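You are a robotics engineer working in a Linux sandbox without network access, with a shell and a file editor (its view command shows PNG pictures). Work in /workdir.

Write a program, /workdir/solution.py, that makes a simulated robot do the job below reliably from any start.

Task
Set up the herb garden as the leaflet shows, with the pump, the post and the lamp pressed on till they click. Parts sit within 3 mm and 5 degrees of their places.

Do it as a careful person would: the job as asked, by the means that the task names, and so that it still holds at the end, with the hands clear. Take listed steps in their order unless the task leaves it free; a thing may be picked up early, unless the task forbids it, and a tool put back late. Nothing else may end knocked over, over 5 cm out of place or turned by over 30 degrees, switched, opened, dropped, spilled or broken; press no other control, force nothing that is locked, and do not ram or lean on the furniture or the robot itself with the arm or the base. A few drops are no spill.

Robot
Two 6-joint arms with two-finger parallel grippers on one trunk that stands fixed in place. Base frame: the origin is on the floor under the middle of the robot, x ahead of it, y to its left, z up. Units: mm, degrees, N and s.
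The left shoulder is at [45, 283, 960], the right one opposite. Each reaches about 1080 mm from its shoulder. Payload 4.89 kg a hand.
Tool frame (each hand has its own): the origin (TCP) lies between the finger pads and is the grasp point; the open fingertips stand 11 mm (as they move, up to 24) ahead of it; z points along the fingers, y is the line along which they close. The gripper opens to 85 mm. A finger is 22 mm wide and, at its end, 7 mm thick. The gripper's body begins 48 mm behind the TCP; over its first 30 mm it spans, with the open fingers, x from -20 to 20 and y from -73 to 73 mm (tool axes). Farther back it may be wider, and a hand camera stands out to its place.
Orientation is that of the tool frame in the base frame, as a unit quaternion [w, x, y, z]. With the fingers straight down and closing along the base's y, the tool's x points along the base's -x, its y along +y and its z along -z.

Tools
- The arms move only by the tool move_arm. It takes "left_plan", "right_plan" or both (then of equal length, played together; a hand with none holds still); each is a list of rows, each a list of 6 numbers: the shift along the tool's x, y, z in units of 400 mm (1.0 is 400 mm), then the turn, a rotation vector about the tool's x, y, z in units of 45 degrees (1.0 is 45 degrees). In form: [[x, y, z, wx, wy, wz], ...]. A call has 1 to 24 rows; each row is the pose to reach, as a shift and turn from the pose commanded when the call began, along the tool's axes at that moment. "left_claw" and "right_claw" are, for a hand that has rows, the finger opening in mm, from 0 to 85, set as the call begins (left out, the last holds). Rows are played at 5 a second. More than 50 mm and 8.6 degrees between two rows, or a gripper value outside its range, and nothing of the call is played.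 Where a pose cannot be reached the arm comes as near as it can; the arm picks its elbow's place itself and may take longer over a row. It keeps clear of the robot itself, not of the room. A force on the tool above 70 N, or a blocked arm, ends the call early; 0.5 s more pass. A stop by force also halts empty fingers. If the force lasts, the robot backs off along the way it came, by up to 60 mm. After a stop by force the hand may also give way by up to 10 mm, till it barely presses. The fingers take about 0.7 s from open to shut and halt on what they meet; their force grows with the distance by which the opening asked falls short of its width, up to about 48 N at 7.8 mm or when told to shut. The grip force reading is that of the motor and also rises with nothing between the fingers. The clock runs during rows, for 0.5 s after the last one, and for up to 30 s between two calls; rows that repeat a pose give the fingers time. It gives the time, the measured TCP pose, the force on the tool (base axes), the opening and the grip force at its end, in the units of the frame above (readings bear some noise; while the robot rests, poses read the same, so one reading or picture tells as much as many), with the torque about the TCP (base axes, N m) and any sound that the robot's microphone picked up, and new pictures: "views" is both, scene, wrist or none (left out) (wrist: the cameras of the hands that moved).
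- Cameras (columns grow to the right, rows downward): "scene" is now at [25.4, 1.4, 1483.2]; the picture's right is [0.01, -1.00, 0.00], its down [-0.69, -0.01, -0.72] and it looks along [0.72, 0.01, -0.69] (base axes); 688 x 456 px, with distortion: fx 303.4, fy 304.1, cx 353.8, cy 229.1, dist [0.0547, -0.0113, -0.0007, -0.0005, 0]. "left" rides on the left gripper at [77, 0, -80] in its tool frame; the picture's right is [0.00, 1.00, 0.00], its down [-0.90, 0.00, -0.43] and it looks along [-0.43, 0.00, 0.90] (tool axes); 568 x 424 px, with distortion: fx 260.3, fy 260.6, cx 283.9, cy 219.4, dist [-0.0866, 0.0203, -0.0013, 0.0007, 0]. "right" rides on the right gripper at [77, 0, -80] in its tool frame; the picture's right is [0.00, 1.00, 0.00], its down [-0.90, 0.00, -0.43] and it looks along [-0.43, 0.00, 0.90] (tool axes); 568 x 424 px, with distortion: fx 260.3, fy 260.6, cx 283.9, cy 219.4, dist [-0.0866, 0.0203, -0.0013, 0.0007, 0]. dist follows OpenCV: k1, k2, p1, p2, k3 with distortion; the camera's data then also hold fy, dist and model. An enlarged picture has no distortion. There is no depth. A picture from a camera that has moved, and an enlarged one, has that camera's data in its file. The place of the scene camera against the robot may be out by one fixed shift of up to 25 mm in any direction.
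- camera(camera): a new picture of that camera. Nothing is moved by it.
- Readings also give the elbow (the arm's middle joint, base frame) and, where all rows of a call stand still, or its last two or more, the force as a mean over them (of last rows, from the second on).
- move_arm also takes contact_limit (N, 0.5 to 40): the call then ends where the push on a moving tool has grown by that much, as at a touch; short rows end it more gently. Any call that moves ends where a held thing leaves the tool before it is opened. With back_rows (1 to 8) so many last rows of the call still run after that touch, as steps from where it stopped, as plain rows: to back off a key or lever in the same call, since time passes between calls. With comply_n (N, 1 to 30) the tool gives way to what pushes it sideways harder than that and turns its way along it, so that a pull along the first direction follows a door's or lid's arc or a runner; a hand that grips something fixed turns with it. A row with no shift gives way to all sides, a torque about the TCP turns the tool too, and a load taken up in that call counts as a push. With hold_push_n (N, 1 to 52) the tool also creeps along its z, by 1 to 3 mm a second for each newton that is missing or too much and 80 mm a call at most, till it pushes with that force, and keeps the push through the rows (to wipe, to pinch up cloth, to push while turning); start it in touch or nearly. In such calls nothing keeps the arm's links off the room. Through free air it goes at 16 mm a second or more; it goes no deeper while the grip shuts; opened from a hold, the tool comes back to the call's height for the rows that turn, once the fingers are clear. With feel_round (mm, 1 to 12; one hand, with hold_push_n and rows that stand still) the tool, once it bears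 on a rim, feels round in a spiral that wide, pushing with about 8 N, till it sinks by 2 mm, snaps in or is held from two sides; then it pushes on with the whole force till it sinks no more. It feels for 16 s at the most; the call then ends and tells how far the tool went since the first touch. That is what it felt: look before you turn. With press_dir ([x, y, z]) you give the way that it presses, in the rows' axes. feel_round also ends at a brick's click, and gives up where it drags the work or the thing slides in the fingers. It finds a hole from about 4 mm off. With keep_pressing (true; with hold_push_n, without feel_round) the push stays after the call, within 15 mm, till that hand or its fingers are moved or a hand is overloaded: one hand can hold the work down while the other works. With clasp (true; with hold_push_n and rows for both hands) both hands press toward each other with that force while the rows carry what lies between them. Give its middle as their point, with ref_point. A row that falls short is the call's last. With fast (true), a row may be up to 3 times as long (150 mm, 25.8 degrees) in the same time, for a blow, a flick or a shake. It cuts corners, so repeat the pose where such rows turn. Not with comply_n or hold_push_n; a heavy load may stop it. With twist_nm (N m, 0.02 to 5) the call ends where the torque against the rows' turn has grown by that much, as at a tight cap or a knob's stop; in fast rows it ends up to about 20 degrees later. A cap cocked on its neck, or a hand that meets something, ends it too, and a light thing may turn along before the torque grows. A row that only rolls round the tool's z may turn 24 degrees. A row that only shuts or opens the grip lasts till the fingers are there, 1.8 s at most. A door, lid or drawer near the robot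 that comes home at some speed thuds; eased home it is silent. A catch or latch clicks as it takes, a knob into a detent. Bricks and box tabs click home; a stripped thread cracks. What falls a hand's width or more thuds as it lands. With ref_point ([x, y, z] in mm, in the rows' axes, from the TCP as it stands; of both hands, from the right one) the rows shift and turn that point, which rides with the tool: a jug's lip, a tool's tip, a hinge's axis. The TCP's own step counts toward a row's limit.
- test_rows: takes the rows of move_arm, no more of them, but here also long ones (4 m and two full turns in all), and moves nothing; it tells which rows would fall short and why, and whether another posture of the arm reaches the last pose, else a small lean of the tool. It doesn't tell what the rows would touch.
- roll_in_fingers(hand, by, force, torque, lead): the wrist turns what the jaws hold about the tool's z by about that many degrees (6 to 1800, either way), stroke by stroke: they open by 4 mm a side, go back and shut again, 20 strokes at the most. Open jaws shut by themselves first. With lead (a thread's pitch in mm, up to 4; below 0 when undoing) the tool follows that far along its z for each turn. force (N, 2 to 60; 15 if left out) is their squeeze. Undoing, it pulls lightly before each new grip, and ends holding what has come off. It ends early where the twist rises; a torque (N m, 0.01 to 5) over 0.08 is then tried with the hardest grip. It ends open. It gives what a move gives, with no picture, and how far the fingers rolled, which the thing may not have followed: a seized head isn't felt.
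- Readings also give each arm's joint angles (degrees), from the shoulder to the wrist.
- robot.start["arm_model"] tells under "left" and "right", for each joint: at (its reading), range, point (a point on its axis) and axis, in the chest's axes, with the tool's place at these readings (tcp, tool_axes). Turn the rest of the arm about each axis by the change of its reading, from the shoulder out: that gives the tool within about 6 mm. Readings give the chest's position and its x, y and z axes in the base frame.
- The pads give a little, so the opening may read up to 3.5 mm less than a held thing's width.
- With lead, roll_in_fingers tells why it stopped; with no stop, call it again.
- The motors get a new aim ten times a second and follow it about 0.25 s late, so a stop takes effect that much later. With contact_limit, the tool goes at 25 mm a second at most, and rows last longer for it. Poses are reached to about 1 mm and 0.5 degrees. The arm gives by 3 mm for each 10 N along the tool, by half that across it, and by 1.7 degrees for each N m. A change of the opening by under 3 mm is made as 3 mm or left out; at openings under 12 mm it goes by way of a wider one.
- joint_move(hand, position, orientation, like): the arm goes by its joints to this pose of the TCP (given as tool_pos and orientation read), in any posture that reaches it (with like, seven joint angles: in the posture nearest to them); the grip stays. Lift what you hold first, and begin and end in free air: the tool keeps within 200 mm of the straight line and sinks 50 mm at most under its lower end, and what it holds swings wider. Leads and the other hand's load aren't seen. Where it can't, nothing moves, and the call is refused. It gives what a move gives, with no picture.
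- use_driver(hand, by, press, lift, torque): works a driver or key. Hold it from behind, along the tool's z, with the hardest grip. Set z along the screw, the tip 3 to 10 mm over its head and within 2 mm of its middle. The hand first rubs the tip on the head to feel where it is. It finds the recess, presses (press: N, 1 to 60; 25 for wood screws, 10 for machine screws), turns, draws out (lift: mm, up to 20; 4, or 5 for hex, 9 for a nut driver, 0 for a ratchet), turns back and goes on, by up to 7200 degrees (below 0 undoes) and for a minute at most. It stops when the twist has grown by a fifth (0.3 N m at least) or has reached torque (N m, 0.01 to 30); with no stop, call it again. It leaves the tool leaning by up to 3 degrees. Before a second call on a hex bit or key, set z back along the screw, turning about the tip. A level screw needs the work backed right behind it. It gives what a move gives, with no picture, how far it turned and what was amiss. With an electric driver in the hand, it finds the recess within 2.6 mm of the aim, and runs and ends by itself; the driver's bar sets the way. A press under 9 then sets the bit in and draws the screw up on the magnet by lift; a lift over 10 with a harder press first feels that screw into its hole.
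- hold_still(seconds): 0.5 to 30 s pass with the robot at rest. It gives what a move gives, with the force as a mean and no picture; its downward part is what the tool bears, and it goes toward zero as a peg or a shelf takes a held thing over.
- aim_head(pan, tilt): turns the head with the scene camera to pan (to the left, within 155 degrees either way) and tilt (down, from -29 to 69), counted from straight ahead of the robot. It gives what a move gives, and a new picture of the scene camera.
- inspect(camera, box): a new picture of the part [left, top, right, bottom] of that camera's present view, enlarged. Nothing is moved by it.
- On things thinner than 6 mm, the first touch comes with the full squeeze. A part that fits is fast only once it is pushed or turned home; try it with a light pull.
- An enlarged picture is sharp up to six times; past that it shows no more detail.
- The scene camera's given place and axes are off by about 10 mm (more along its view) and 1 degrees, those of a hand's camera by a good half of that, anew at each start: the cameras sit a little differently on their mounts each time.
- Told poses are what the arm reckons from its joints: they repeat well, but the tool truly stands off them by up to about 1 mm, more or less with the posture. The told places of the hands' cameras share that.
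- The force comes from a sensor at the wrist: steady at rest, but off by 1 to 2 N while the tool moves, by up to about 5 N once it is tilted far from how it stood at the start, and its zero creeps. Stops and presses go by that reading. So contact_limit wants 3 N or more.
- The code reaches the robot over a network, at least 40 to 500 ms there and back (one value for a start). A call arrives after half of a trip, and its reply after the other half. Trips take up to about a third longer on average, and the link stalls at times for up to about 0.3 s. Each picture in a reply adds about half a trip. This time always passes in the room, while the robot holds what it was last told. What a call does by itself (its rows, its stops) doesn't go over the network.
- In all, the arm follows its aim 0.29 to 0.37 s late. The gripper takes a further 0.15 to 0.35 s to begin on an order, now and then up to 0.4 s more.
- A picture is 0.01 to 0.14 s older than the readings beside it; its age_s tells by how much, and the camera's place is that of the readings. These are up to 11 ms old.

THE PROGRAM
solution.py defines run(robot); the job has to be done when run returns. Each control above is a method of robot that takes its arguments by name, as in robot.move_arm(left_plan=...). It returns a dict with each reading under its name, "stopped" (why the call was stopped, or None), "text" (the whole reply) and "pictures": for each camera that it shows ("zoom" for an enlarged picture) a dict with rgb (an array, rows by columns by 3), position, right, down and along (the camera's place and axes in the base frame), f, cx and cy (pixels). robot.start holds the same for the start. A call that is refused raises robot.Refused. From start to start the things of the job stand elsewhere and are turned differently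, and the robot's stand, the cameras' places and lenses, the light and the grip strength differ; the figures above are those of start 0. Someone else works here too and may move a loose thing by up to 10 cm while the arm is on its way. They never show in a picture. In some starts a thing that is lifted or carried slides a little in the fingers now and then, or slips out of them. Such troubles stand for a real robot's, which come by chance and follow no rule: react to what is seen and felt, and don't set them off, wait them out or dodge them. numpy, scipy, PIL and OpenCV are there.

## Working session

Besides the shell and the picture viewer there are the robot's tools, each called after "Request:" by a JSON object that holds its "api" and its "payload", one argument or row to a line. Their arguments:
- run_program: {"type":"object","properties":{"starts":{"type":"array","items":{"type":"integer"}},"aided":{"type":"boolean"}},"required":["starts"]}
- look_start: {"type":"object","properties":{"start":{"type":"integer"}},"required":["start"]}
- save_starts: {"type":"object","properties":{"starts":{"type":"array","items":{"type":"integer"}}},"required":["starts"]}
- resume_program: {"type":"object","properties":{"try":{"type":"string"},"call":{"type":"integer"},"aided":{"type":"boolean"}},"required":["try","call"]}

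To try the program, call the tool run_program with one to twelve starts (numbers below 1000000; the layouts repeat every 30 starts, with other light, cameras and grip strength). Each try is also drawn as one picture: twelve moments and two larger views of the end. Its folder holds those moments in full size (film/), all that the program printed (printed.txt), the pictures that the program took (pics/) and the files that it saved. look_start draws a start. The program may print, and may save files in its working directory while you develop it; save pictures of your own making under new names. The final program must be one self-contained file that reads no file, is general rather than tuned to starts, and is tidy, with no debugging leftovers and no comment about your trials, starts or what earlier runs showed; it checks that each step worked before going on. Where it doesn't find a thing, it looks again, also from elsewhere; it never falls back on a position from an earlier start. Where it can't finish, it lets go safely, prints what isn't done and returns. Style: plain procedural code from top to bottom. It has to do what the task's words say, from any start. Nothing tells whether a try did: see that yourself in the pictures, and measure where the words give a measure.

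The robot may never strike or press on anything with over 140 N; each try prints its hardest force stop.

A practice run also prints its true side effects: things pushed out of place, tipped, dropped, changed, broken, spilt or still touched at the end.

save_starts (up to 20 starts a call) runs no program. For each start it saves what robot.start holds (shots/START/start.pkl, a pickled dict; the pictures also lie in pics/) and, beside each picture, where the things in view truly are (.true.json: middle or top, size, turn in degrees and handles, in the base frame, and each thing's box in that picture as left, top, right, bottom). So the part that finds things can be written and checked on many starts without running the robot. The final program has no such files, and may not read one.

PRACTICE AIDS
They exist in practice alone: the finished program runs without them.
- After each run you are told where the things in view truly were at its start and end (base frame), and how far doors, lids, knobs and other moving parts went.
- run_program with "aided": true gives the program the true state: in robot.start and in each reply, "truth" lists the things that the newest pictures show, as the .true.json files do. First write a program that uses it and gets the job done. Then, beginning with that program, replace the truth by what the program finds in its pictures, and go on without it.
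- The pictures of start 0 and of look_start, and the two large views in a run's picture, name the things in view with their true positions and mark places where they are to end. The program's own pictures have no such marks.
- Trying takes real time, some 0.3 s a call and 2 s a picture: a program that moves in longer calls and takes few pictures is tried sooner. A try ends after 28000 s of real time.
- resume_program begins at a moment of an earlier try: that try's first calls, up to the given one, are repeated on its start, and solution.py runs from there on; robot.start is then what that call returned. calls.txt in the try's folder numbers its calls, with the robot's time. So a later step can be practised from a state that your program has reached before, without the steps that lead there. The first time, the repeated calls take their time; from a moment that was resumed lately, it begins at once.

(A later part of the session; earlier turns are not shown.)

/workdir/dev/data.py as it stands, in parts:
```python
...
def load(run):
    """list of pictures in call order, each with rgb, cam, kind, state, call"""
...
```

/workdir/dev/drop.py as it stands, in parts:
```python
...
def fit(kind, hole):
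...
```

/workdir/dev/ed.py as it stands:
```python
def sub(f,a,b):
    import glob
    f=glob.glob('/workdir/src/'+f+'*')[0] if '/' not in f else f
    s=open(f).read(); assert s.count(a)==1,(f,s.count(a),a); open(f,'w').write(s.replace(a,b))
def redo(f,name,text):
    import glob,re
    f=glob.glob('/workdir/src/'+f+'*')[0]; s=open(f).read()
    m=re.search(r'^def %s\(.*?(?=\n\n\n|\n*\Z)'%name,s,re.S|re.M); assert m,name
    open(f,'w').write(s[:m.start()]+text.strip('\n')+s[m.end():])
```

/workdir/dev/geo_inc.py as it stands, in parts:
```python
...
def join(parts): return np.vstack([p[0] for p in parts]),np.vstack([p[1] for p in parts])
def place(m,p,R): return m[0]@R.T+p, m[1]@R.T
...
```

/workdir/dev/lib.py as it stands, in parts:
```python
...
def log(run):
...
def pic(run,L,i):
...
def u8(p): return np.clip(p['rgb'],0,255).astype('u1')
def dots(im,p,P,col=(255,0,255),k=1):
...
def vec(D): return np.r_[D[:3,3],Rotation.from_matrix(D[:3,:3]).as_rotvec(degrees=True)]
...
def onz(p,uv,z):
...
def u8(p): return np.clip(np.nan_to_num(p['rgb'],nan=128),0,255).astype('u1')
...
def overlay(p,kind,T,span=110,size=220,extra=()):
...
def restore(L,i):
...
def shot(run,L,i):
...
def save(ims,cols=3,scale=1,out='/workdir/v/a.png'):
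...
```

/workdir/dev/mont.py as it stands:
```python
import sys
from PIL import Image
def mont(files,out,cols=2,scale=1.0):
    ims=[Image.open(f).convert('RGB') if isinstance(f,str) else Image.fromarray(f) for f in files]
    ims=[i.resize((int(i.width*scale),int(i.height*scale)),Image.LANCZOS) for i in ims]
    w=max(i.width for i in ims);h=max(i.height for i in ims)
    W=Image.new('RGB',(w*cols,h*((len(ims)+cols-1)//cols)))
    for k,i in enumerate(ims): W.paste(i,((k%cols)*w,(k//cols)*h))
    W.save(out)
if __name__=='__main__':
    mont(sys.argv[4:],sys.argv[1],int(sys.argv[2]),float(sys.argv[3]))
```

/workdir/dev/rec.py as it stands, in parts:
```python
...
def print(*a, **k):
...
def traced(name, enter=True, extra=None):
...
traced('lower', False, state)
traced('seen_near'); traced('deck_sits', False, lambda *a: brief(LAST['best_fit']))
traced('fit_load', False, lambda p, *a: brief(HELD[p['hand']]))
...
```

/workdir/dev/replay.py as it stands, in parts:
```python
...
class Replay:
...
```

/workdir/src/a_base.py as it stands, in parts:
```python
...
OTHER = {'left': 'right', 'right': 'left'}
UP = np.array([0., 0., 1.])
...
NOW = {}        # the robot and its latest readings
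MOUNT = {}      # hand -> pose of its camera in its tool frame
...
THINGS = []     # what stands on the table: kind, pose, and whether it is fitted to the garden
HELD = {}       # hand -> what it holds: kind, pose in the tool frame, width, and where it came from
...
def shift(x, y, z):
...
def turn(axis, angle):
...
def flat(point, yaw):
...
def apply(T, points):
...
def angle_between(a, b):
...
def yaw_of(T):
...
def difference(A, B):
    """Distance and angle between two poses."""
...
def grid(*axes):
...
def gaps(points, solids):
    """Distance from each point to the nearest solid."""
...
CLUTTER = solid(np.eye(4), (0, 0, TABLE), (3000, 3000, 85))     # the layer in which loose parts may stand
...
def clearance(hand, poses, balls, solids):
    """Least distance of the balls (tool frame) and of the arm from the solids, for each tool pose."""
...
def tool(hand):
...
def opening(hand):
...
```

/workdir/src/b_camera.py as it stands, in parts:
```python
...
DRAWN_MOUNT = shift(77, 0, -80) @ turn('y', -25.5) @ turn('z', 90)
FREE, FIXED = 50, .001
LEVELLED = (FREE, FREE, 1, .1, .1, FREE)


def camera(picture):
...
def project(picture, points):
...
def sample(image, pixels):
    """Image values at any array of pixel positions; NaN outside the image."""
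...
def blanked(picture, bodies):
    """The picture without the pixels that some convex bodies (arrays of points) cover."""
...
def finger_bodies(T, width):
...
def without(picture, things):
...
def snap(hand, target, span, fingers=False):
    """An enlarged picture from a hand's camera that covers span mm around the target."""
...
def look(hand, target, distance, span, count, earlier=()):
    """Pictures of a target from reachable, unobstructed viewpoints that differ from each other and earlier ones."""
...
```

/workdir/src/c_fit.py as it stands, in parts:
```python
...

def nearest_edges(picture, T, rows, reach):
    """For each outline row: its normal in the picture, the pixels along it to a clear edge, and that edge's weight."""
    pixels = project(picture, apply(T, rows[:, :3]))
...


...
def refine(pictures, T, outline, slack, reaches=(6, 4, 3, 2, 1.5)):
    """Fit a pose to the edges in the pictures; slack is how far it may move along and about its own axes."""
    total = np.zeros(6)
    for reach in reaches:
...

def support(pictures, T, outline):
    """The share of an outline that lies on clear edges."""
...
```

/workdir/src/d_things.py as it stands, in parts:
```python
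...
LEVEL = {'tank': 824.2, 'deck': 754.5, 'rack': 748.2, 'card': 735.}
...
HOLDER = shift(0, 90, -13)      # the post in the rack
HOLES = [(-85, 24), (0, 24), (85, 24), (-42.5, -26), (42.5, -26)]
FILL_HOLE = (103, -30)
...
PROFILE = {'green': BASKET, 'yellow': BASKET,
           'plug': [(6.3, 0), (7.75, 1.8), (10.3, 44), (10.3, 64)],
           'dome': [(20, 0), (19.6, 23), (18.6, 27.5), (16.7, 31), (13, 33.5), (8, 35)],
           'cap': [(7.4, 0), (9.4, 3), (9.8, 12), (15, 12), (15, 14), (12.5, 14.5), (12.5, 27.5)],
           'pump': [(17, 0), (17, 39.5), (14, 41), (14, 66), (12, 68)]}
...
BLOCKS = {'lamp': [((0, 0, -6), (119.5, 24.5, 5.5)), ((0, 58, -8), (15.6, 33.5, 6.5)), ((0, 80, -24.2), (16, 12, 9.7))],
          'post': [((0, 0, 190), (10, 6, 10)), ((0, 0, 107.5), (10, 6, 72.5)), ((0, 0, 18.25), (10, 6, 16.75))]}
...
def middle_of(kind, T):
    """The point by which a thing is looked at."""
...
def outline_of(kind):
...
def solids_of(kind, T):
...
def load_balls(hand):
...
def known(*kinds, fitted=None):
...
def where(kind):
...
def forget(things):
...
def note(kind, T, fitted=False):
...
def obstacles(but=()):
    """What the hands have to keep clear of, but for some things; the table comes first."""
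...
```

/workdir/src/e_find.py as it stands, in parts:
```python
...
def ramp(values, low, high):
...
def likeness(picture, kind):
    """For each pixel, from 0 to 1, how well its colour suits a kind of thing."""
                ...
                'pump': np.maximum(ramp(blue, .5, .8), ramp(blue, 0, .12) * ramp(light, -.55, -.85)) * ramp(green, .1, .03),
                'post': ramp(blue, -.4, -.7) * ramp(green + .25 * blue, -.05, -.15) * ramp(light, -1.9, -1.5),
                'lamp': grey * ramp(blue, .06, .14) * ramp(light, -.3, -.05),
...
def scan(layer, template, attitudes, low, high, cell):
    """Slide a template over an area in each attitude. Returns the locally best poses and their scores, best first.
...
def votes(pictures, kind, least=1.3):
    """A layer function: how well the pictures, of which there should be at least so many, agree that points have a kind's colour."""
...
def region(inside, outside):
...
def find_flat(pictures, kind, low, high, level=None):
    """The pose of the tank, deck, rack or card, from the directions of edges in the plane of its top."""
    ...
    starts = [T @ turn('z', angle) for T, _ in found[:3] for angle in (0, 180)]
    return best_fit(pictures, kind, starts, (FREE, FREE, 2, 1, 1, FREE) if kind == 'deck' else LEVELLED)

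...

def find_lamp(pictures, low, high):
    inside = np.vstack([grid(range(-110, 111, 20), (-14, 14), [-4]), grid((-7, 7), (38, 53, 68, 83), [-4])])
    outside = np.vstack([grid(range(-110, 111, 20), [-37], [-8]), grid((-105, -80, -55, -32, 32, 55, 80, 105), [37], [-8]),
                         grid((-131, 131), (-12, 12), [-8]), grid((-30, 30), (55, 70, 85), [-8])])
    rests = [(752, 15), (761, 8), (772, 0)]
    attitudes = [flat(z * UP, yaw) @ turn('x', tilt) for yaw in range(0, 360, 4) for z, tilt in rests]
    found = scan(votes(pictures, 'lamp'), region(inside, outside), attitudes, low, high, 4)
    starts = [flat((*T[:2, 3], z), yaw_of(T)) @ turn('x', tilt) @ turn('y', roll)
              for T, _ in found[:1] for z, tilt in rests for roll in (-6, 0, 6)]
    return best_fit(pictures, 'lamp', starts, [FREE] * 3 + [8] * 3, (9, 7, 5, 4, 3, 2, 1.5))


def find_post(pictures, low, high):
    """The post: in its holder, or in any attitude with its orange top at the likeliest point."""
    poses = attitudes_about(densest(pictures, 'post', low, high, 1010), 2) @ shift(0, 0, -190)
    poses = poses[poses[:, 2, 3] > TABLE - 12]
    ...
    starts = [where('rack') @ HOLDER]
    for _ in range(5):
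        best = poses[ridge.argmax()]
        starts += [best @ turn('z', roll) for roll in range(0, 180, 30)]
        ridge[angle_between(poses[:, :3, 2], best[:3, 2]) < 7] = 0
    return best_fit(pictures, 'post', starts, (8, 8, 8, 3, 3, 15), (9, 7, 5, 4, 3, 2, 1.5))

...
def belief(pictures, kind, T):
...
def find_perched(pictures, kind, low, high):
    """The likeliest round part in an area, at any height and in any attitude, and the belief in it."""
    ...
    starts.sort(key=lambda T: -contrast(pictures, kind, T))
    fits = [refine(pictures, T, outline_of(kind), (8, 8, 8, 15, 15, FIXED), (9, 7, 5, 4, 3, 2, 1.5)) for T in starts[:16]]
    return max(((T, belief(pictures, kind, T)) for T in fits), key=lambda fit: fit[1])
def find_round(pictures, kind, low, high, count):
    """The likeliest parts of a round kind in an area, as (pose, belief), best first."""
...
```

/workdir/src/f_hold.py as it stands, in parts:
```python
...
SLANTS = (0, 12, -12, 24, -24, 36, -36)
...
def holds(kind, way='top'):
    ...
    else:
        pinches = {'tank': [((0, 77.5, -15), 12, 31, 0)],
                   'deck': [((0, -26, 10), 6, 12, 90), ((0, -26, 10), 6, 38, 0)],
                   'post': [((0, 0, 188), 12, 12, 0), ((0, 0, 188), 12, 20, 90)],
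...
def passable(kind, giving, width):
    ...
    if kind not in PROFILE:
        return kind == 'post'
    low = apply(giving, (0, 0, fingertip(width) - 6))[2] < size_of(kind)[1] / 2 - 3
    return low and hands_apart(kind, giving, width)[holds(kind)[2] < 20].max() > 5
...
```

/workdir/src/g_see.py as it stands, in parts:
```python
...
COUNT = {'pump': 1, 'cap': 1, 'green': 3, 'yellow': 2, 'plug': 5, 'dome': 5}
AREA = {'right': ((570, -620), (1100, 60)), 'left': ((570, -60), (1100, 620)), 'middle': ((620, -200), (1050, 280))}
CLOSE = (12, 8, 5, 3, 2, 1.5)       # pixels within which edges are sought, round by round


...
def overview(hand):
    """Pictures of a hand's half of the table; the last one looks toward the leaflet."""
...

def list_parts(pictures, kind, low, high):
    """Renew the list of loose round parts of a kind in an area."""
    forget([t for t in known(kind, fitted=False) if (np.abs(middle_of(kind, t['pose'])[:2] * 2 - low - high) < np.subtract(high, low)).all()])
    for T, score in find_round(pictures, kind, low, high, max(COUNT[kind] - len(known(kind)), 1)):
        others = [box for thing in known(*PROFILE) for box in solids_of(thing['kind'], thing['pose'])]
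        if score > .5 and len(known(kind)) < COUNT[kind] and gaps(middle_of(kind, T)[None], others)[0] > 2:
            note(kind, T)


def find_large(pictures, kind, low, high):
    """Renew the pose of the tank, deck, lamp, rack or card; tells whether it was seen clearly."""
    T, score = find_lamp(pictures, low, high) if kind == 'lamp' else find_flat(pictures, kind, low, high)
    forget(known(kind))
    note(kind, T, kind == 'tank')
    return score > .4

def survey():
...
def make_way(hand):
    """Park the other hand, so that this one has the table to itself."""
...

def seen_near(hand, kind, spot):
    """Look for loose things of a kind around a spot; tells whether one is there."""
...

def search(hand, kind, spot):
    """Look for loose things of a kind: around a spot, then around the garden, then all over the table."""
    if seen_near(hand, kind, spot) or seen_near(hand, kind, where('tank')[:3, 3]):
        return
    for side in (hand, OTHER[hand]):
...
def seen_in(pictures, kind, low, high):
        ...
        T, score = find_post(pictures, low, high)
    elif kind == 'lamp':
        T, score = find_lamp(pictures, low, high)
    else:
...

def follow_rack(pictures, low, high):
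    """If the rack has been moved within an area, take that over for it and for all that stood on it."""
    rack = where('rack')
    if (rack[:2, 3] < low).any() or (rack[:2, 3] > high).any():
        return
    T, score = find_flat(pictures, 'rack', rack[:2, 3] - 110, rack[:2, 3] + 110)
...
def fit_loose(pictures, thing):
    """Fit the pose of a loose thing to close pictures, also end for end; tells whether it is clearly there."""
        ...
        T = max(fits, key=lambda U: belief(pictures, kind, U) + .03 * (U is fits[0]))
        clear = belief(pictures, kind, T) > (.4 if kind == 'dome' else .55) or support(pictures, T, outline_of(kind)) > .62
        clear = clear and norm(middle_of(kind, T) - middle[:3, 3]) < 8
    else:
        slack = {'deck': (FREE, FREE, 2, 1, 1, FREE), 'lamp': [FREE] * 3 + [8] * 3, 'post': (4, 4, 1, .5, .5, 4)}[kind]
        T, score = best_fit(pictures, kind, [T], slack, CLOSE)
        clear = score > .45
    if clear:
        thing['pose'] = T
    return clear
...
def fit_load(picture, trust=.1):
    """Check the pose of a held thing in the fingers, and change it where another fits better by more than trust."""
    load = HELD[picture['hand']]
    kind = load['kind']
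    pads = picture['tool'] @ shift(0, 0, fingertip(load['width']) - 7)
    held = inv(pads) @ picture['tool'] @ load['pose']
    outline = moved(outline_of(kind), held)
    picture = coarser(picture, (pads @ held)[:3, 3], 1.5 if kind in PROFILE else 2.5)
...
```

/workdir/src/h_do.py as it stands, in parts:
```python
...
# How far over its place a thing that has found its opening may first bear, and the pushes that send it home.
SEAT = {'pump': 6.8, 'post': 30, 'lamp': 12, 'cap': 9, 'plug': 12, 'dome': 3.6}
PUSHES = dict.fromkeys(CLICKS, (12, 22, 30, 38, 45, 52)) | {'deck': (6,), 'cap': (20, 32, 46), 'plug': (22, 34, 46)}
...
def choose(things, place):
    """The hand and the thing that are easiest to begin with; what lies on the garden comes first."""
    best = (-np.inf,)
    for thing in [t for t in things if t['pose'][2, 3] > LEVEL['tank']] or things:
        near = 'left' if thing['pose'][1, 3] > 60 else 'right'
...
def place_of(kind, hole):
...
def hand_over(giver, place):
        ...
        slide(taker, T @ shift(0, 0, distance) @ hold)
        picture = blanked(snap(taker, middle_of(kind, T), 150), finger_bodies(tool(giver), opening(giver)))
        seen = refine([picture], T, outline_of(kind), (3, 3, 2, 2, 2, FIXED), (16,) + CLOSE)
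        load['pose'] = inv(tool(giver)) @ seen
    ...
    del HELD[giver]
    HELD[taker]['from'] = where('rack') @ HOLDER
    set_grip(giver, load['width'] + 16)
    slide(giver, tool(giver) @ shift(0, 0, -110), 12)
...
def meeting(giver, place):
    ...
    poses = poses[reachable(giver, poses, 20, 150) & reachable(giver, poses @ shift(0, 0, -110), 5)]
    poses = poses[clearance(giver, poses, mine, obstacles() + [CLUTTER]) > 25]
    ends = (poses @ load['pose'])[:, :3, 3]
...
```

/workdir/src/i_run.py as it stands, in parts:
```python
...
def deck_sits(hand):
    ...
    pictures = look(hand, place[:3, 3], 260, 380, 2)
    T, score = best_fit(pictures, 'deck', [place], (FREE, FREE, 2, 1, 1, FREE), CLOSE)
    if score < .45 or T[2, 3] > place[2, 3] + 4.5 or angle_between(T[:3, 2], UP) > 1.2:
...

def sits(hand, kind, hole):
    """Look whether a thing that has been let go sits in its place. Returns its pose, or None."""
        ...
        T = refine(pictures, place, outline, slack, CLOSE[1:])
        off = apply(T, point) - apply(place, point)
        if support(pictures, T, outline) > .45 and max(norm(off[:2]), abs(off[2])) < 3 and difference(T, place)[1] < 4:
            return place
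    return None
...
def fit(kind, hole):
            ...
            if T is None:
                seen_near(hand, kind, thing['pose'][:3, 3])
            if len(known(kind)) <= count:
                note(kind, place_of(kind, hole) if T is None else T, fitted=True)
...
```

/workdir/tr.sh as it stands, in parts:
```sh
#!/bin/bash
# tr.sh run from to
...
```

View /workdir/v/a.png

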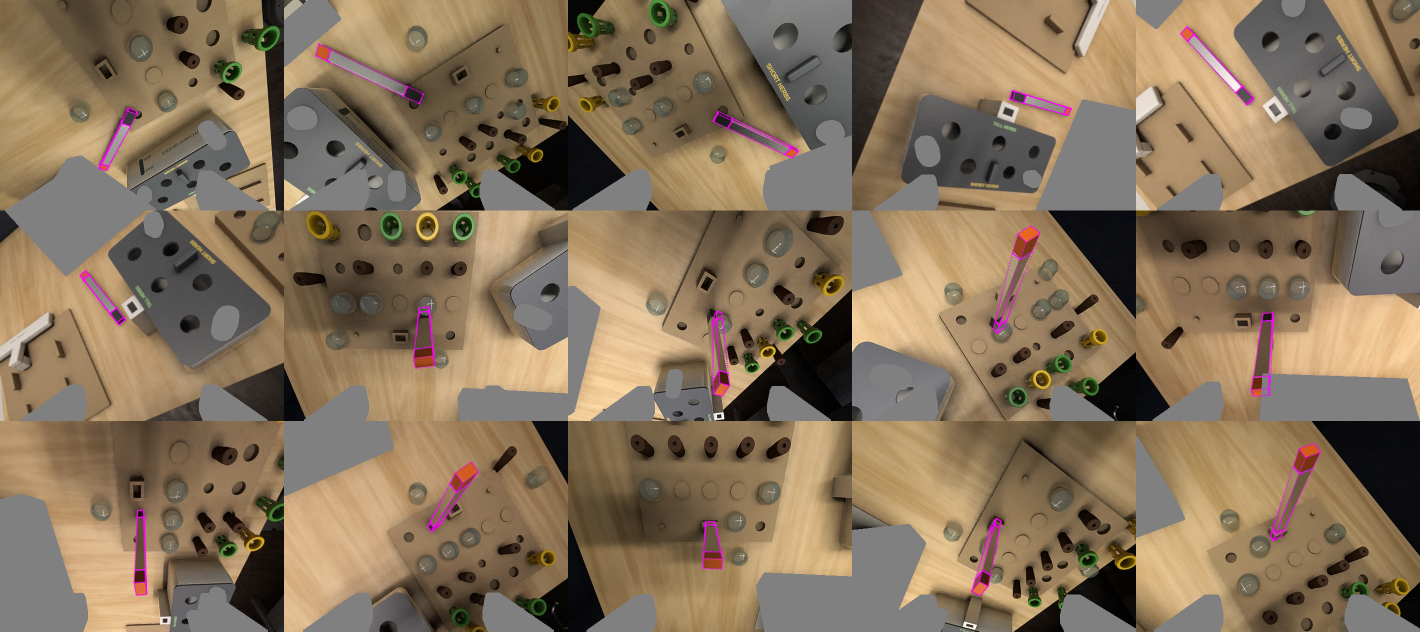

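```bash
cd /workdir && export OMP_NUM_THREADS=1; cat > /tmp/e.py <<'E'
exec(open('/workdir/dev/ed.py').read())
sub('e'," * ramp(light, -1.9, -1.5),",",")
sub('e',"""    for _ in range(5):
        best = poses[ridge.argmax()]
        starts += [best @ turn('z', roll) for roll in range(0, 180, 30)]
        ridge[angle_between(poses[:, :3, 2], best[:3, 2]) < 7] = 0
""","""    for k in range(6):
        best = poses[ridge.argmax() if k else 0]      # the first one stands upright
        starts += [best @ turn('z', roll) for roll in range(0, 180, 30)]
        ridge[angle_between(poses[:, :3, 2], best[:3, 2]) < 5] = 0
""")
E
python3 /tmp/e.py; python3 dev/p8.py; ./tr.sh 030_start24 50 80 120; cat > dev/p9.py <<'E'
exec(open('/workdir/dev/lib.py').read())
ims=[]
for r,a,kind in (('030_start24',58,'pump'),('030_start0',60,'pump')):
    r='/workdir/runs/'+r; L=log(r); I=[i for i in range(a,a+15) if L[i][0]=='inspect'][:3]
    P=[shot(r,L,i) for i in I]; 
    c=np.mean([onz(p,np.array(p['rgb'].shape[1::-1])/2,770) for p in P],0)[:2]
    P=[without(p,known('leaflet')+known('post')+known(*PROFILE,fitted=True)) for p in P]
    t=time.time(); T,s=find_perched(P,kind,c-160,c+160); print(r,I,s,vec(T),angle_between(T[:3,2],UP),time.time()-t)
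    print([(middle_of(kind,T),s) for T,s in find_round(P,kind,c-160,c+160,1)])
    ims+=[overlay(p,kind,T,150,300) for p in P]
save(ims,3,1)
E
python3 dev/p9.py
```

```text
/workdir/runs/030_start5 [141, 143, 146] 0.7959286683952533 [ 860.87 -189.44  758.12   52.82   99.62   89.34] 96.33823933661823 [1017.  -81.  739.] 4.610337018966675
/workdir/runs/030_start12 [222, 225, 227] 0.7676319797351314 [850.36 188.87 732.63  68.71  75.91  85.97] 89.52517259338663 [1037.  235.  739.] 4.764463901519775
/workdir/runs/030_start9 [139, 141, 143] 0.8132942058541845 [ 819.15 -229.06  747.7    -0.16   -0.02   99.67] 0.1420377508991265 [ 819.59 -230.46  937.  ] 4.677569627761841
/workdir/runs/030_start21 [175, 177, 179] 0.7243123594444795 [ 902.72 -179.97  748.02   -0.05    0.14   95.9 ] 0.1338928121325516 [ 902.36 -180.82  937.  ] 4.933464527130127
/workdir/runs/030_start25 [169, 171, 173] 0.7612288840114796 [ 858.85 -230.72  733.39    0.5     0.15   88.36] 0.4680460371659585 [ 858.26 -230.54  925.  ] 4.490981817245483
 50  143   =fit_loose True pump<934.9 -335.4 771.5 y164.7 t114.7> s0.67 b0.79
 52  150   =clasp True <950.6 -337.4 779.2 y172.5 t176.5> F[ 0.1 -0.1  0.2] w33.6 g45
 53  152  =pick True 
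 53  152  hand_over right <730.9 -19.5 742.9 y-1.3 t0.0>
 54  152   =fit_load 0.87 pump<15.5 0.1 7.9 y0.5 t66.2>
 54  152   =meeting [<779.9 -202.4 912.8 y90.4 t58.8> <0.0 0.0 72.9 y45.0 t180.0> 28.00] 
 56  165   FORCED DROP pump <828.1 -262.2 977.4 y134.8 t86.2>
 57  168  PRINT Trying again, as the pump has slipped out of the right hand
 58  172  =release <828.0 -262.3 977.1 y135.1 t86.3> <853.9 -267.6 1041.4 y-134.6 t145.8> F[ 1.1  0.1 -0.9] w44.4 g0
 58  172  search right pump [ 828.  -262.3  977.1]
 58  172   seen_near right pump [ 828.  -262.3  977.1]
 65  187    =list_parts None []
 65  187   =seen_near False 
 65  187   seen_near right pump [831.8   5.6 824.7]
 71  201    =list_parts None []
 71  201   =seen_near False 
/workdir/runs/030_start24 [59, 61, 64] 0.8933951314689482 [ 834.96 -250.29  789.26   13.51   92.91  -12.72] 93.62343626424496 0.8091316223144531
[(array([ 865.88, -266.31,  768.87]), np.float64(0.4029404263583424)), (array([ 993.3 , -186.56,  747.69]), np.float64(0.3210833893629328))]
/workdir/runs/030_start0 [60, 62, 64] 0.6316200407375558 [ 848.8   -62.88  757.05  116.64   16.52 -121.35] 87.79931787548233 0.8902826309204102
[(array([863.16, -67.87, 767.45]), np.float64(0.48229927585409077)), (array([812.75, -72.31, 754.09]), np.float64(0.47811143610293183))]
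```

View /workdir/v/a.png

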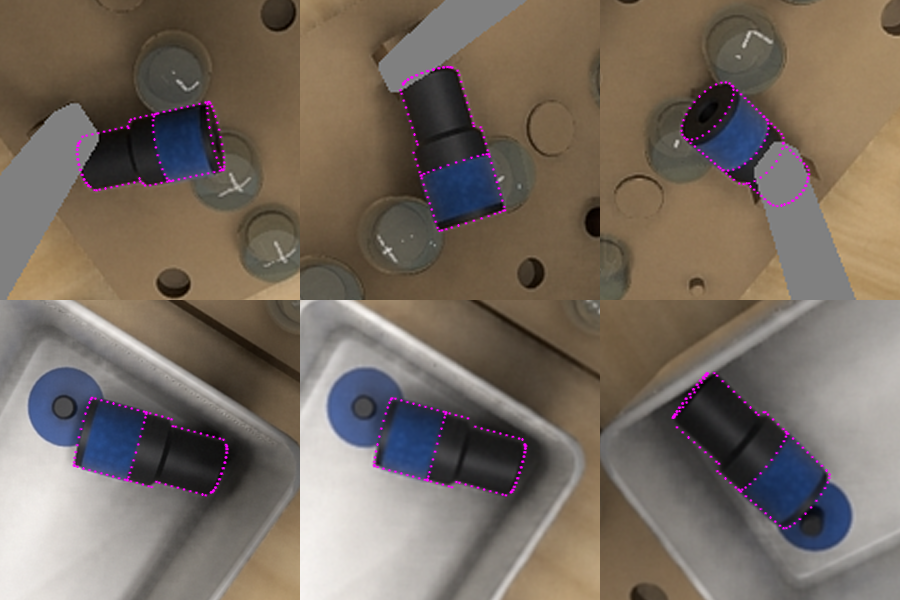

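```bash
cd /workdir && export OMP_NUM_THREADS=1; cat > /tmp/e.py <<'E'
exec(open('/workdir/dev/ed.py').read())
redo('g','list_parts','''
def list_parts(pictures, kind, low, high):
    """Renew the list of loose round parts of a kind in an area."""
    forget([thing for thing in known(kind, fitted=False) if within(middle_of(kind, thing['pose']), low, high)])
    missing = COUNT[kind] - len(known(kind))
    found = find_round(pictures, kind, low, high, max(missing, 1))
    plain = [{'kind': kind, 'pose': T} for T, score in found if score > .6]
    if len(plain) < missing:
        T, score = find_perched([without(p, plain + known(kind)) for p in pictures], kind, low, high)
        found.append((T, score - .08))
    for T, score in sorted(found, key=lambda fit: -fit[1]):
        others = [box for thing in known(*PROFILE) for box in solids_of(thing['kind'], thing['pose'])]
        if score > .5 and len(known(kind)) < COUNT[kind] and gaps(middle_of(kind, T)[None], others)[0] > 2:
            note(kind, T)
''')
sub('g','''def list_parts(''','''def within(point, low, high):
    return (point[:2] > low).all() and (point[:2] < high).all()


def list_parts(''')
sub('g',"    if (rack[:2, 3] < low).any() or (rack[:2, 3] > high).any():\n","    if not within(rack[:, 3], low, high):\n")
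sub('g',"clear = belief(pictures, kind, T) > (.4 if kind == 'dome' else .55) or support(pictures, T, outline_of(kind)) > .62","clear = belief(pictures, kind, T) > .41 or support(pictures, T, outline_of(kind)) > .62")
E
python3 /tmp/e.py; cat dev/replay.py
```

```text
exec(open('/workdir/dev/lib.py').read())
class Replay:
    def __init__(s,run):
        s.run=run; s.L=log(run); s.n=0; s.start=s.reply()
    def reply(s):
        d=dict(s.L[s.n][2]); d['pictures']={c:dict(p,rgb=np.array(Image.open(s.run+'/'+p['file']))) for c,p in d['pictures'].items()}; s.n+=1; return d
    def __getattr__(s,name):
        def g(**kw):
            assert s.L[s.n][0]==name,(s.n,name); return s.reply()
        return g
if __name__=='__main__':
  for run in sys.argv[1:]:
    robot=Replay('/workdir/runs/'+run); THINGS.clear(); HELD.clear(); NOW.clear()
    NOW.update(robot.start, robot=robot, sounds=[], missed=[]); MOUNT.update(left=DRAWN_MOUNT, right=DRAWN_MOUNT)
    t=time.time(); survey(); print(run,'%.0fs'%(time.time()-t),robot.n,[(t['kind'][:2],way_up(t['pose'])[0]) for t in THINGS if t['kind'] in('dome','pump')],len(THINGS),where('tank')[:3,3],yaw_of(where('tank')))
```

```bash
cd /workdir && export OMP_NUM_THREADS=1; cat > dev/r2.py <<'E'
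exec(open('/workdir/dev/replay.py').read().split("if __name__")[0])
_fp,_fr=find_perched,find_round
def find_round(p,k,*a):
    r=_fr(p,k,*a); OUT.append('%s:%s'%(k[:2],' '.join('%.2f'%s for _,s in r[:COUNT[k]+1]))); return r
def find_perched(p,k,*a):
    T,s=_fp(p,k,*a); OUT.append('PERCH(%.2f %s t%.0f)'%(s,middle_of(k,T).round(),angle_between(T[:3,2],UP))); return T,s
for run in sys.argv[1:]:
    robot=Replay(run); THINGS.clear(); HELD.clear(); NOW.clear(); OUT=[]
    NOW.update(robot.start, robot=robot, sounds=[], missed=[]); MOUNT.update(left=DRAWN_MOUNT, right=DRAWN_MOUNT)
    try: survey()
    except AssertionError as e: print(run,'replay differs',e); continue
    print(run[-8:],len(THINGS),' '.join(o for o in OUT if o[:2] in('do','PE','pu')),flush=True)
E
ls -d runs/029* runs/030* | xargs -P2 -n 10 python3 dev/r2.py
```

```text
start101 25 pu:0.82 0.34 do:0.83 0.83 0.76 0.76 0.72 0.28
_start97 25 pu:0.70 0.37 do:0.77 0.74 0.73 0.72 0.67 0.34
_start98 25 pu:0.75 0.33 do:0.80 0.78 0.75 0.74 0.64
start103 25 pu:0.74 0.42 do:0.72 0.72 0.71 0.71 0.62 0.35
0_start0 25 pu:0.88 0.43 do:0.80 0.76 0.75 0.67 0.67 0.23
start104 25 pu:0.84 0.38 do:0.79 0.78 0.75 0.73 0.70 0.33
_start12 25 pu:0.73 0.43 do:0.84 0.83 0.81 0.77 0.75 0.35
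start105 25 pu:0.81 0.43 do:0.84 0.84 0.83 0.78 0.78
start107 25 pu:0.83 0.45 do:0.93 0.85 0.85 0.82 0.78 0.35
_start19 25 pu:0.71 0.34 do:0.86 0.84 0.83 0.76 0.74 0.35
start108 25 pu:0.72 0.34 do:0.86 0.84 0.84 0.81 0.71 0.33
_start21 25 pu:0.83 0.40 PERCH(0.86 [ 724. -340.  764.] t4) do:0.81 0.77 0.76 0.76 0.73
start110 25 pu:0.74 0.43 do:0.82 0.79 0.78 0.74 0.69
_start24 25 pu:0.85 0.39 do:0.90 0.88 0.88 0.84 0.83
_start90 25 pu:0.88 0.43 do:0.87 0.83 0.80 0.74 0.72 0.23
_start25 25 pu:0.77 0.57 do:0.91 0.83 0.83 0.79 0.72 0.35
_start91 25 pu:0.80 0.44 do:0.87 0.83 0.78 0.74 0.73
0_start5 25 pu:0.78 0.38 do:0.86 0.78 0.74 0.74 0.73
_start95 25 pu:0.75 0.48 do:0.86 0.81 0.75 0.73 0.72
0_start9 25 pu:0.78 0.52 do:0.83 0.78 0.78 0.75 0.74
```

```bash
cd /workdir && export OMP_NUM_THREADS=1; cat > /tmp/e.py <<'E'
exec(open('/workdir/dev/ed.py').read())
import re
s=open('/workdir/src/g_see.py').read()
a=s.index('def seen_near('); b=s.index('def follow_rack(')
s=s[:a]+'''def look_around(hand, spot):
    """Pictures of what lies around a spot, and the area that they cover."""
    make_way(hand)
    pictures = look(hand, np.r_[spot[:2], 770], 330, 520, 3)
    return [without(p, known('leaflet') + known('post', *PROFILE, fitted=True)) for p in pictures], spot[:2] - 160, spot[:2] + 160


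def lookouts(hand, spot):
    """Pictures and their areas: around a spot, around the garden, then of the whole table from afar and from near."""
    yield look_around(hand, spot)
    yield look_around(hand, where('tank')[:3, 3])
    for side in (hand, OTHER[hand]):
        make_way(side)
        yield [without(p, known('tank', 'leaflet')) for p in overview(side)], *AREA[side]
    for spot in grid((700, 940), (-420, -140, 140, 420)):
        yield look_around('left' if spot[1] > 0 else 'right', spot)


def search(hand, kind, spot):
    """Look for the loose things of a kind, till all of them are accounted for."""
    for pictures, low, high in lookouts(hand, spot):
        follow_rack(pictures, low, high)
        if kind in PROFILE:
            list_parts([without(p, known('post')) for p in pictures], kind, low, high)
        else:
            find_large(pictures, kind, low, high, .5)
        if len(known(kind)) == COUNT.get(kind, 1):
            return


'''+s[b:]
open('/workdir/src/g_see.py','w').write(s)
redo('g','find_large','''
def find_large(pictures, kind, low, high, least=0):
    """Renew the pose of a thing that is not round; it counts as lost unless more than a least share of its edges shows."""
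    if kind in BLOCKS:
        T, score = (find_lamp if kind == 'lamp' else find_post)(pictures, low, high)
    else:
        levels = [LEVEL[kind]] + [LEVEL['tank'] + 8] * (kind == 'deck' and least > 0)
        T, score = max((find_flat(pictures, kind, low, high, level) for level in levels), key=lambda fit: fit[1])
    forget(known(kind))
    if score > least:
        note(kind, T, kind == 'tank')
''')
redo('e','find_lamp','''
def find_lamp(pictures, low, high):
    """The lamp, either way up, on the table, the card or the garden."""
    inside = np.vstack([grid(range(-110, 111, 20), (-14, 14), [-4]), grid((-7, 7), (38, 53, 68, 83), [-4])])
    outside = np.vstack([grid(range(-110, 111, 20), [-37], [-8]), grid((-105, -80, -55, -32, 32, 55, 80, 105), [37], [-8]),
                         grid((-131, 131), (-12, 12), [-8]), grid((-30, 30), (55, 70, 85), [-8])])
    rests = [(744, 0), (752, 15), (761, 8), (772, 0)]
    if known('deck', fitted=True):
        rests += [(z, tilt) for z in (850, 878) for tilt in (-12, 0, 12)]
    attitudes = [flat(z * UP, yaw) @ turn('x', tilt) for yaw in range(0, 360, 4) for z, tilt in rests]
    T = scan(votes(pictures, 'lamp'), region(inside, outside), attitudes, low, high, 4)[0][0]
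    starts = [flat((*T[:2, 3], z), yaw_of(T)) @ turn('x', tilt) @ turn('y', roll) @ way
              for z, tilt in rests if abs(z - T[2, 3]) < 40 for roll in (-6, 0, 6) for way in (np.eye(4), OVERTURNED)]
    return best_fit(pictures, 'lamp', starts, [FREE] * 3 + [8] * 3, (9, 7, 5, 4, 3, 2, 1.5))
''')
sub('d',"HOLES = [(-85","OVERTURNED = shift(0, 0, -12) @ turn('y', 180)      # the lamp upside down, with its bar where it was\nHOLES = [(-85")
sub('g',"""        slack = {'deck': (FREE, FREE, 2, 1, 1, FREE), 'lamp': [FREE] * 3 + [8] * 3, 'post': (4, 4, 1, .5, .5, 4)}[kind]
        T, score = best_fit(pictures, kind, [T], slack, CLOSE)
""","""        slack = {'deck': (FREE, FREE, 2, 1, 1, FREE), 'lamp': [FREE] * 3 + [8] * 3, 'post': (4, 4, 1, .5, .5, 4)}[kind]
        if kind == 'post' and T[2, 2] < .99:
            slack = (6, 6, 4, 2, 2, 6)
        T, score = best_fit(pictures, kind, [T, T @ OVERTURNED][:1 + (kind == 'lamp')], slack, CLOSE)
""")
sub('f',"""    else:
        pinches = {'tank'""","""    elif way == 'foot' and kind == 'lamp':
        rows = [((x, 0, -6), 3 - abs(s) / 6, 49, flip, 180 + s, 0) for x in (-45, 45) for flip in (0, 180) for s in SLANTS]
    else:
        pinches = {'tank'""")
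sub('f',"""    if kind == 'lamp':
        awkward +=""","""    if kind == 'lamp' and way != 'foot':
        awkward +=""")
sub('f',"        return kind == 'post'\n","        return kind == 'post' or (kind == 'lamp' and giving[2, 2] > 0)\n")
sub('h',"'post': 30, 'lamp': 12","'post': 15, 'lamp': 12")
sub('h',"""    kind = load['kind']
    fit_load(snap(giver, apply(tool(giver), middle_of(kind, load['pose'])), 150))
""","""    kind = load['kind']
    span, spin = (150, FIXED) if kind in PROFILE else (300, 2)
    fit_load(snap(giver, apply(tool(giver), middle_of(kind, load['pose'])), span))
""")
sub('h',"""snap(taker, middle_of(kind, T), 150), finger_bodies(tool(giver), opening(giver)))
        seen = refine([picture], T, outline_of(kind), (3, 3, 2, 2, 2, FIXED), (16,) + CLOSE)""","""snap(taker, middle_of(kind, T), span), finger_bodies(tool(giver), opening(giver)))
        seen = refine([picture], T, outline_of(kind), (3, 3, 2, 2, 2, spin), (16,) + CLOSE)""")
sub('h',"    HELD[taker]['from'] = where('rack') @ HOLDER\n","    HELD[taker]['from'] = where('rack') @ HOLDER if kind == 'post' else load['from'] @ OVERTURNED\n")
sub('h',"poses = poses[clearance(giver, poses, mine, obstacles() + [CLUTTER]) > 25]","poses = poses[clearance(giver, poses, np.vstack([mine, load_balls(giver)]), obstacles() + [CLUTTER]) > 25]")
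sub('h',"""    best = (-np.inf,)
    for thing in [t for t""","""    best = (-np.inf,)
    for thing in [t for t""")
sub('i',"""                search(hand, kind, spot)
            hand, thing""","""                search(hand, kind, spot)
            if not known(kind, fitted=False):
                break
            hand, thing""")
sub('i',"""                seen_near(hand, kind, thing['pose'][:3, 3])
""","""                search(hand, kind, thing['pose'][:3, 3])
                forget([t for t in known(kind, fitted=False) if in_place(t['pose'], place_of(kind, hole))])
""")
sub('i',"""def sits(hand""","""def in_place(T, place, height=0):
    \"\"\"Whether a thing is in a place, judged by a point at some height on its axis.\"\"\"
    off = apply(T - place, (0, 0, height))
    return max(norm(off[:2]), abs(off[2])) < 3 and angle_between(T[:3, 2], place[:3, 2]) < 4


def sits(hand""")
sub('i',"""        off = apply(T, point) - apply(place, point)
        if support(pictures, T, outline) > .45 and max(norm(off[:2]), abs(off[2])) < 3 and difference(T, place)[1] < 4:
""","""        if support(pictures, T, outline) > .45 and in_place(T, place, point[2]):
""")
sub('/workdir/dev/rec.py',"traced('seen_near'); ","")
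E
python3 /tmp/e.py; grep -n "seen_near\|seen_in" src/*.py; cat > dev/p10.py <<'E'
exec(open('/workdir/dev/lib.py').read())
_bf=best_fit
def best_fit(pictures,kind,starts,slack,reaches=(6,4,3,2,1.5)):
    fits=[refine(pictures,T,outline_of(kind),slack,reaches) for T in starts]; sc=np.array([support(pictures,T,outline_of(kind)) for T in fits]); up=np.array([T[2,2]>0 for T in fits])
    if kind=='lamp': OUT.append('up %.2f down %.2f'%(max(sc[up],default=0),max(sc[~up],default=0)))
    return fits[np.argmax(sc)],max(sc)
OUT=[]; ims=[]
r='/workdir/runs/030_start25'; L=log(r)
for a,c in ((213,(788,186)),(256,(762,108))):
    I=[i for i in range(a,a+8) if L[i][0]=='inspect'][:3]; P=[shot(r,L,i) for i in I]; c=np.array(c)
    P=[without(p,known('leaflet')+known('post',*PROFILE,fitted=True)) for p in P]
    t=time.time(); T,s=find_lamp(P,c-160,c+160); print(I,s,vec(T),OUT[-1],time.time()-t)
    ims+=[dots(u8(p),p,apply(T,outline_of('lamp')(apply(inv(T),camera(p)[:3,3]))[:,:3])) for p in P]
    if a==213: T0=T
save(ims,3,.7)
P=[shot(r,L,i) for i in (226,228,231) if L[i][0]=='inspect']
for Q in (P[:2],P):
    th={'kind':'lamp','pose':T0}; print(len(Q),fit_loose(Q,th),OUT[-1],vec(th['pose']))
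for r in sorted(glob.glob('/workdir/runs/029*')+glob.glob('/workdir/runs/030*')):
    L=log(r); I=[i for i in range(1,45) if L[i][0]=='inspect' and L[i][1]['camera']=='left'][1:5]
    j=max(I)+2; restore(L,j); P=[]
    for i in I: p=pic(r,L,i); P.append(blanked(p,finger_bodies(p['tool'],85)))
    restore(L,j); T0=where('lamp').copy(); T,s=find_lamp(P,(720,150),(1080,580)); o=OUT[-1]
    k=[i for i in range(len(L)) if L[i][0]=='inspect' and not L[i][2]['mem'][3] and any(t['kind']=='post' and t['fitted'] for t in L[i][2]['mem'][2])][3:6]
    if len(k)==3:
        P=[shot(r,L,i) for i in k]; th={'kind':'lamp','pose':T}; fit_loose(P[:2],th); o+=' | '+OUT[-1];  fit_loose(P,th); o+=' | '+OUT[-1]
    print(r[-9:],o,np.round(difference(T,T0),1))
E
python3 dev/p10.py
```

```text
[213, 216, 218] 0.7851880449259937 [ 827.86  273.03  740.07   31.38 -176.07  -18.8 ] up 0.69 down 0.79 3.687164783477783
[256, 259, 261] 0.8229735658194861 [759.96 107.82 860.35   0.47   0.09  13.7 ] up 0.82 down 0.64 5.239458322525024
2 True up 0.71 down 0.80 [ 827.9   273.4   739.52   31.23 -176.11  -18.37]
3 True up 0.64 down 0.75 [ 827.85  273.51  739.53   31.19 -175.86  -20.01]
_start101 up 0.75 down 0.63 | up 0.82 down 0.69 | up 0.76 down 0.62 [0. 0.]
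_start103 up 0.78 down 0.73 [0.  0.1]
_start104 up 0.82 down 0.69 [0. 0.]
_start105 up 0.73 down 0.61 | up 0.76 down 0.62 | up 0.74 down 0.61 [0. 0.]
_start107 up 0.80 down 0.69 | up 0.78 down 0.73 | up 0.71 down 0.66 [0. 0.]
_start108 up 0.80 down 0.69 | up 0.80 down 0.68 | up 0.74 down 0.63 [0. 0.]
_start110 up 0.83 down 0.56 | up 0.77 down 0.60 | up 0.63 down 0.53 [0. 0.]
9_start90 up 0.76 down 0.63 | up 0.72 down 0.58 | up 0.65 down 0.49 [0. 0.]
9_start91 up 0.78 down 0.66 | up 0.85 down 0.71 | up 0.76 down 0.61 [0. 0.]
9_start95 up 0.82 down 0.77 [0. 0.]
9_start97 up 0.74 down 0.61 [0.  0.1]
9_start98 up 0.83 down 0.77 [0. 0.]
30_start0 up 0.79 down 0.66 | up 0.81 down 0.68 | up 0.71 down 0.60 [0. 0.]
0_start12 up 0.79 down 0.73 | up 0.68 down 0.61 | up 0.64 down 0.55 [0. 0.]
0_start19 up 0.73 down 0.63 | up 0.77 down 0.66 | up 0.73 down 0.62 [0. 0.]
0_start21 up 0.79 down 0.71 [0. 0.]
0_start24 up 0.82 down 0.77 | up 0.75 down 0.70 | up 0.69 down 0.62 [0. 0.]
0_start25 up 0.82 down 0.77 | up 0.72 down 0.67 | up 0.68 down 0.63 [0. 0.]
30_start5 up 0.81 down 0.76 [0.  0.1]
30_start9 up 0.69 down 0.62 [0. 0.]
```

View /workdir/v/a.png

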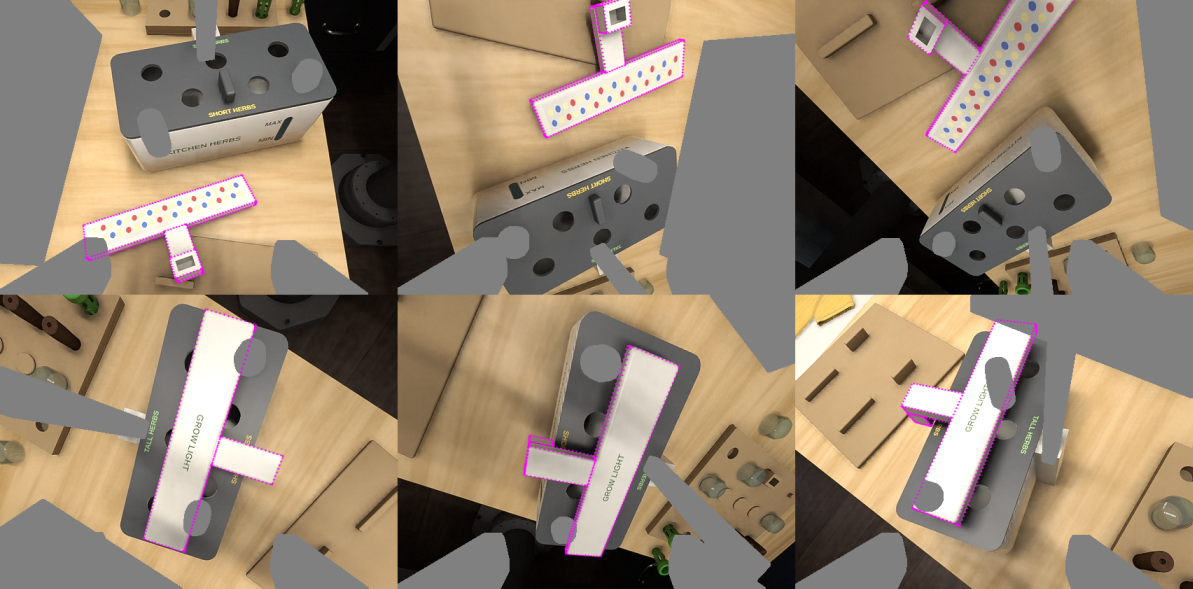

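```bash
cd /workdir && export OMP_NUM_THREADS=1; cat > /tmp/e.py <<'E'
exec(open('/workdir/dev/ed.py').read())
sub('e',"""    starts = [flat((*T[:2, 3], z), yaw_of(T)) @ turn('x', tilt) @ turn('y', roll) @ way
              for z, tilt in rests if abs(z - T[2, 3]) < 40 for roll in (-6, 0, 6) for way in (np.eye(4), OVERTURNED)]
    return best_fit(pictures, 'lamp', starts, [FREE] * 3 + [8] * 3, (9, 7, 5, 4, 3, 2, 1.5))
""","""    starts = [flat((*T[:2, 3], z), yaw_of(T)) @ turn('x', tilt) @ turn('y', roll)
              for z, tilt in rests if abs(z - T[2, 3]) < 40 for roll in (-6, 0, 6)]
    T, score = best_fit(pictures, 'lamp', starts, TUMBLED, ROUGH)
    face = apply(T, grid(range(-100, 101), range(-15, 16), [0]))
    if np.nanmean([sample(likeness(p, 'cap'), project(p, face)) for p in pictures]) > .015:     # its blue lights show
        return best_fit(pictures, 'lamp', [start @ OVERTURNED for start in starts], TUMBLED, ROUGH)
    return T, score
""")
sub('e',"(8, 8, 8, 3, 3, 15), (9, 7, 5, 4, 3, 2, 1.5))","(8, 8, 8, 3, 3, 15), ROUGH)")
sub('e',"(8, 8, 8, 15, 15, FIXED), (9, 7, 5, 4, 3, 2, 1.5))","(8, 8, 8, 15, 15, FIXED), ROUGH)")
sub('c',"LEVELLED = (FREE, FREE, 1, .1, .1, FREE)" if False else "def nearest_edges","def nearest_edges")
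sub('b',"""FREE, FIXED = 50, .001
LEVELLED = (FREE, FREE, 1, .1, .1, FREE)
""","""# Slack of a fit: how far a pose may move along and about its own axes.
FREE, FIXED = 50, .001
LEVELLED, LYING, TUMBLED = (FREE, FREE, 1, .1, .1, FREE), (FREE, FREE, 2, 1, 1, FREE), (FREE, FREE, FREE, 8, 8, 8)
# Reaches of a fit: the pixels within which edges are sought, round by round.
ROUGH, CLOSE = (9, 7, 5, 4, 3, 2, 1.5), (12, 8, 5, 3, 2, 1.5)
""")
sub('g',"CLOSE = (12, 8, 5, 3, 2, 1.5)       # pixels within which edges are sought, round by round\n","")
sub('g',"""        slack = {'deck': (FREE, FREE, 2, 1, 1, FREE), 'lamp': [FREE] * 3 + [8] * 3, 'post': (4, 4, 1, .5, .5, 4)}[kind]
        if kind == 'post' and T[2, 2] < .99:
            slack = (6, 6, 4, 2, 2, 6)
        T, score = best_fit(pictures, kind, [T, T @ OVERTURNED][:1 + (kind == 'lamp')], slack, CLOSE)
""","""        slack = {'deck': LYING, 'lamp': TUMBLED, 'post': (4, 4, 1, .5, .5, 4) if T[2, 2] > .99 else (6, 6, 4, 2, 2, 6)}[kind]
        T, score = best_fit(pictures, kind, [T], slack, CLOSE)
""")
sub('e',"(FREE, FREE, 2, 1, 1, FREE) if kind == 'deck'","LYING if kind == 'deck'")
sub('i',"[place], (FREE, FREE, 2, 1, 1, FREE), CLOSE)","[place], LYING, CLOSE)")
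sub('c',"""Fit a pose to the edges in the pictures; slack is how far it may move along and about its own axes.""","Fit a pose to the edges in the pictures.")
E
python3 /tmp/e.py; cat > dev/p10.py <<'E'
exec(open('/workdir/dev/lib.py').read())
def dotty(P,T):
    face=apply(T, grid(range(-100, 101), range(-15, 16), [0 if T[2,2]>0 else -12]))
    return '%.4f'%np.nanmean([sample(likeness(p, 'cap'), project(p, face)) for p in P])
r='/workdir/runs/030_start25'; L=log(r)
for a,c in ((213,(788,186)),(256,(762,108))):
    I=[i for i in range(a,a+8) if L[i][0]=='inspect'][:3]; P=[shot(r,L,i) for i in I]; c=np.array(c)
    P=[without(p,known('leaflet')+known('post',*PROFILE,fitted=True)) for p in P]
    t=time.time(); T,s=find_lamp(P,c-160,c+160); print(I,s,vec(T),dotty(P,T),time.time()-t)
for r in sorted(glob.glob('/workdir/runs/029*')+glob.glob('/workdir/runs/030*')):
    L=log(r); I=[i for i in range(1,45) if L[i][0]=='inspect' and L[i][1]['camera']=='left'][1:5]
    j=max(I)+2; restore(L,j); P=[]
    for i in I: p=pic(r,L,i); P.append(blanked(p,finger_bodies(p['tool'],85)))
    restore(L,j); T0=where('lamp').copy(); T,s=find_lamp(P,(720,150),(1080,580))
    print(r[-9:],dotty(P,T),np.round(difference(T,T0),1),end='; ')
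E
python3 dev/p10.py
```

```text
[213, 216, 218] 0.7851880449259937 [ 827.86  273.03  740.07   31.38 -176.07  -18.8 ] 0.0558 3.9840540885925293
[256, 259, 261] 0.8229735658194861 [759.96 107.82 860.35   0.47   0.09  13.7 ] 0.0000 3.1059653759002686
_start101 0.0000 [0. 0.]; _start103 0.0000 [0.  0.1]; _start104 0.0000 [0. 0.]; _start105 0.0000 [0. 0.]; _start107 0.0000 [0. 0.]; _start108 0.0000 [0. 0.]; _start110 0.0000 [0. 0.]; 9_start90 0.0000 [0. 0.]; 9_start91 0.0000 [0. 0.]; 9_start95 0.0000 [0. 0.]; 9_start97 0.0000 [0.  0.1]; 9_start98 0.0000 [0. 0.]; 30_start0 0.0000 [0. 0.]; 0_start12 0.0000 [0. 0.]; 0_start19 0.0000 [0. 0.]; 0_start21 0.0000 [0. 0.]; 0_start24 0.0000 [0. 0.]; 0_start25 0.0000 [0. 0.]; 30_start5 0.0000 [0.  0.1]; 30_start9 0.0000 [0. 0.]; 
```

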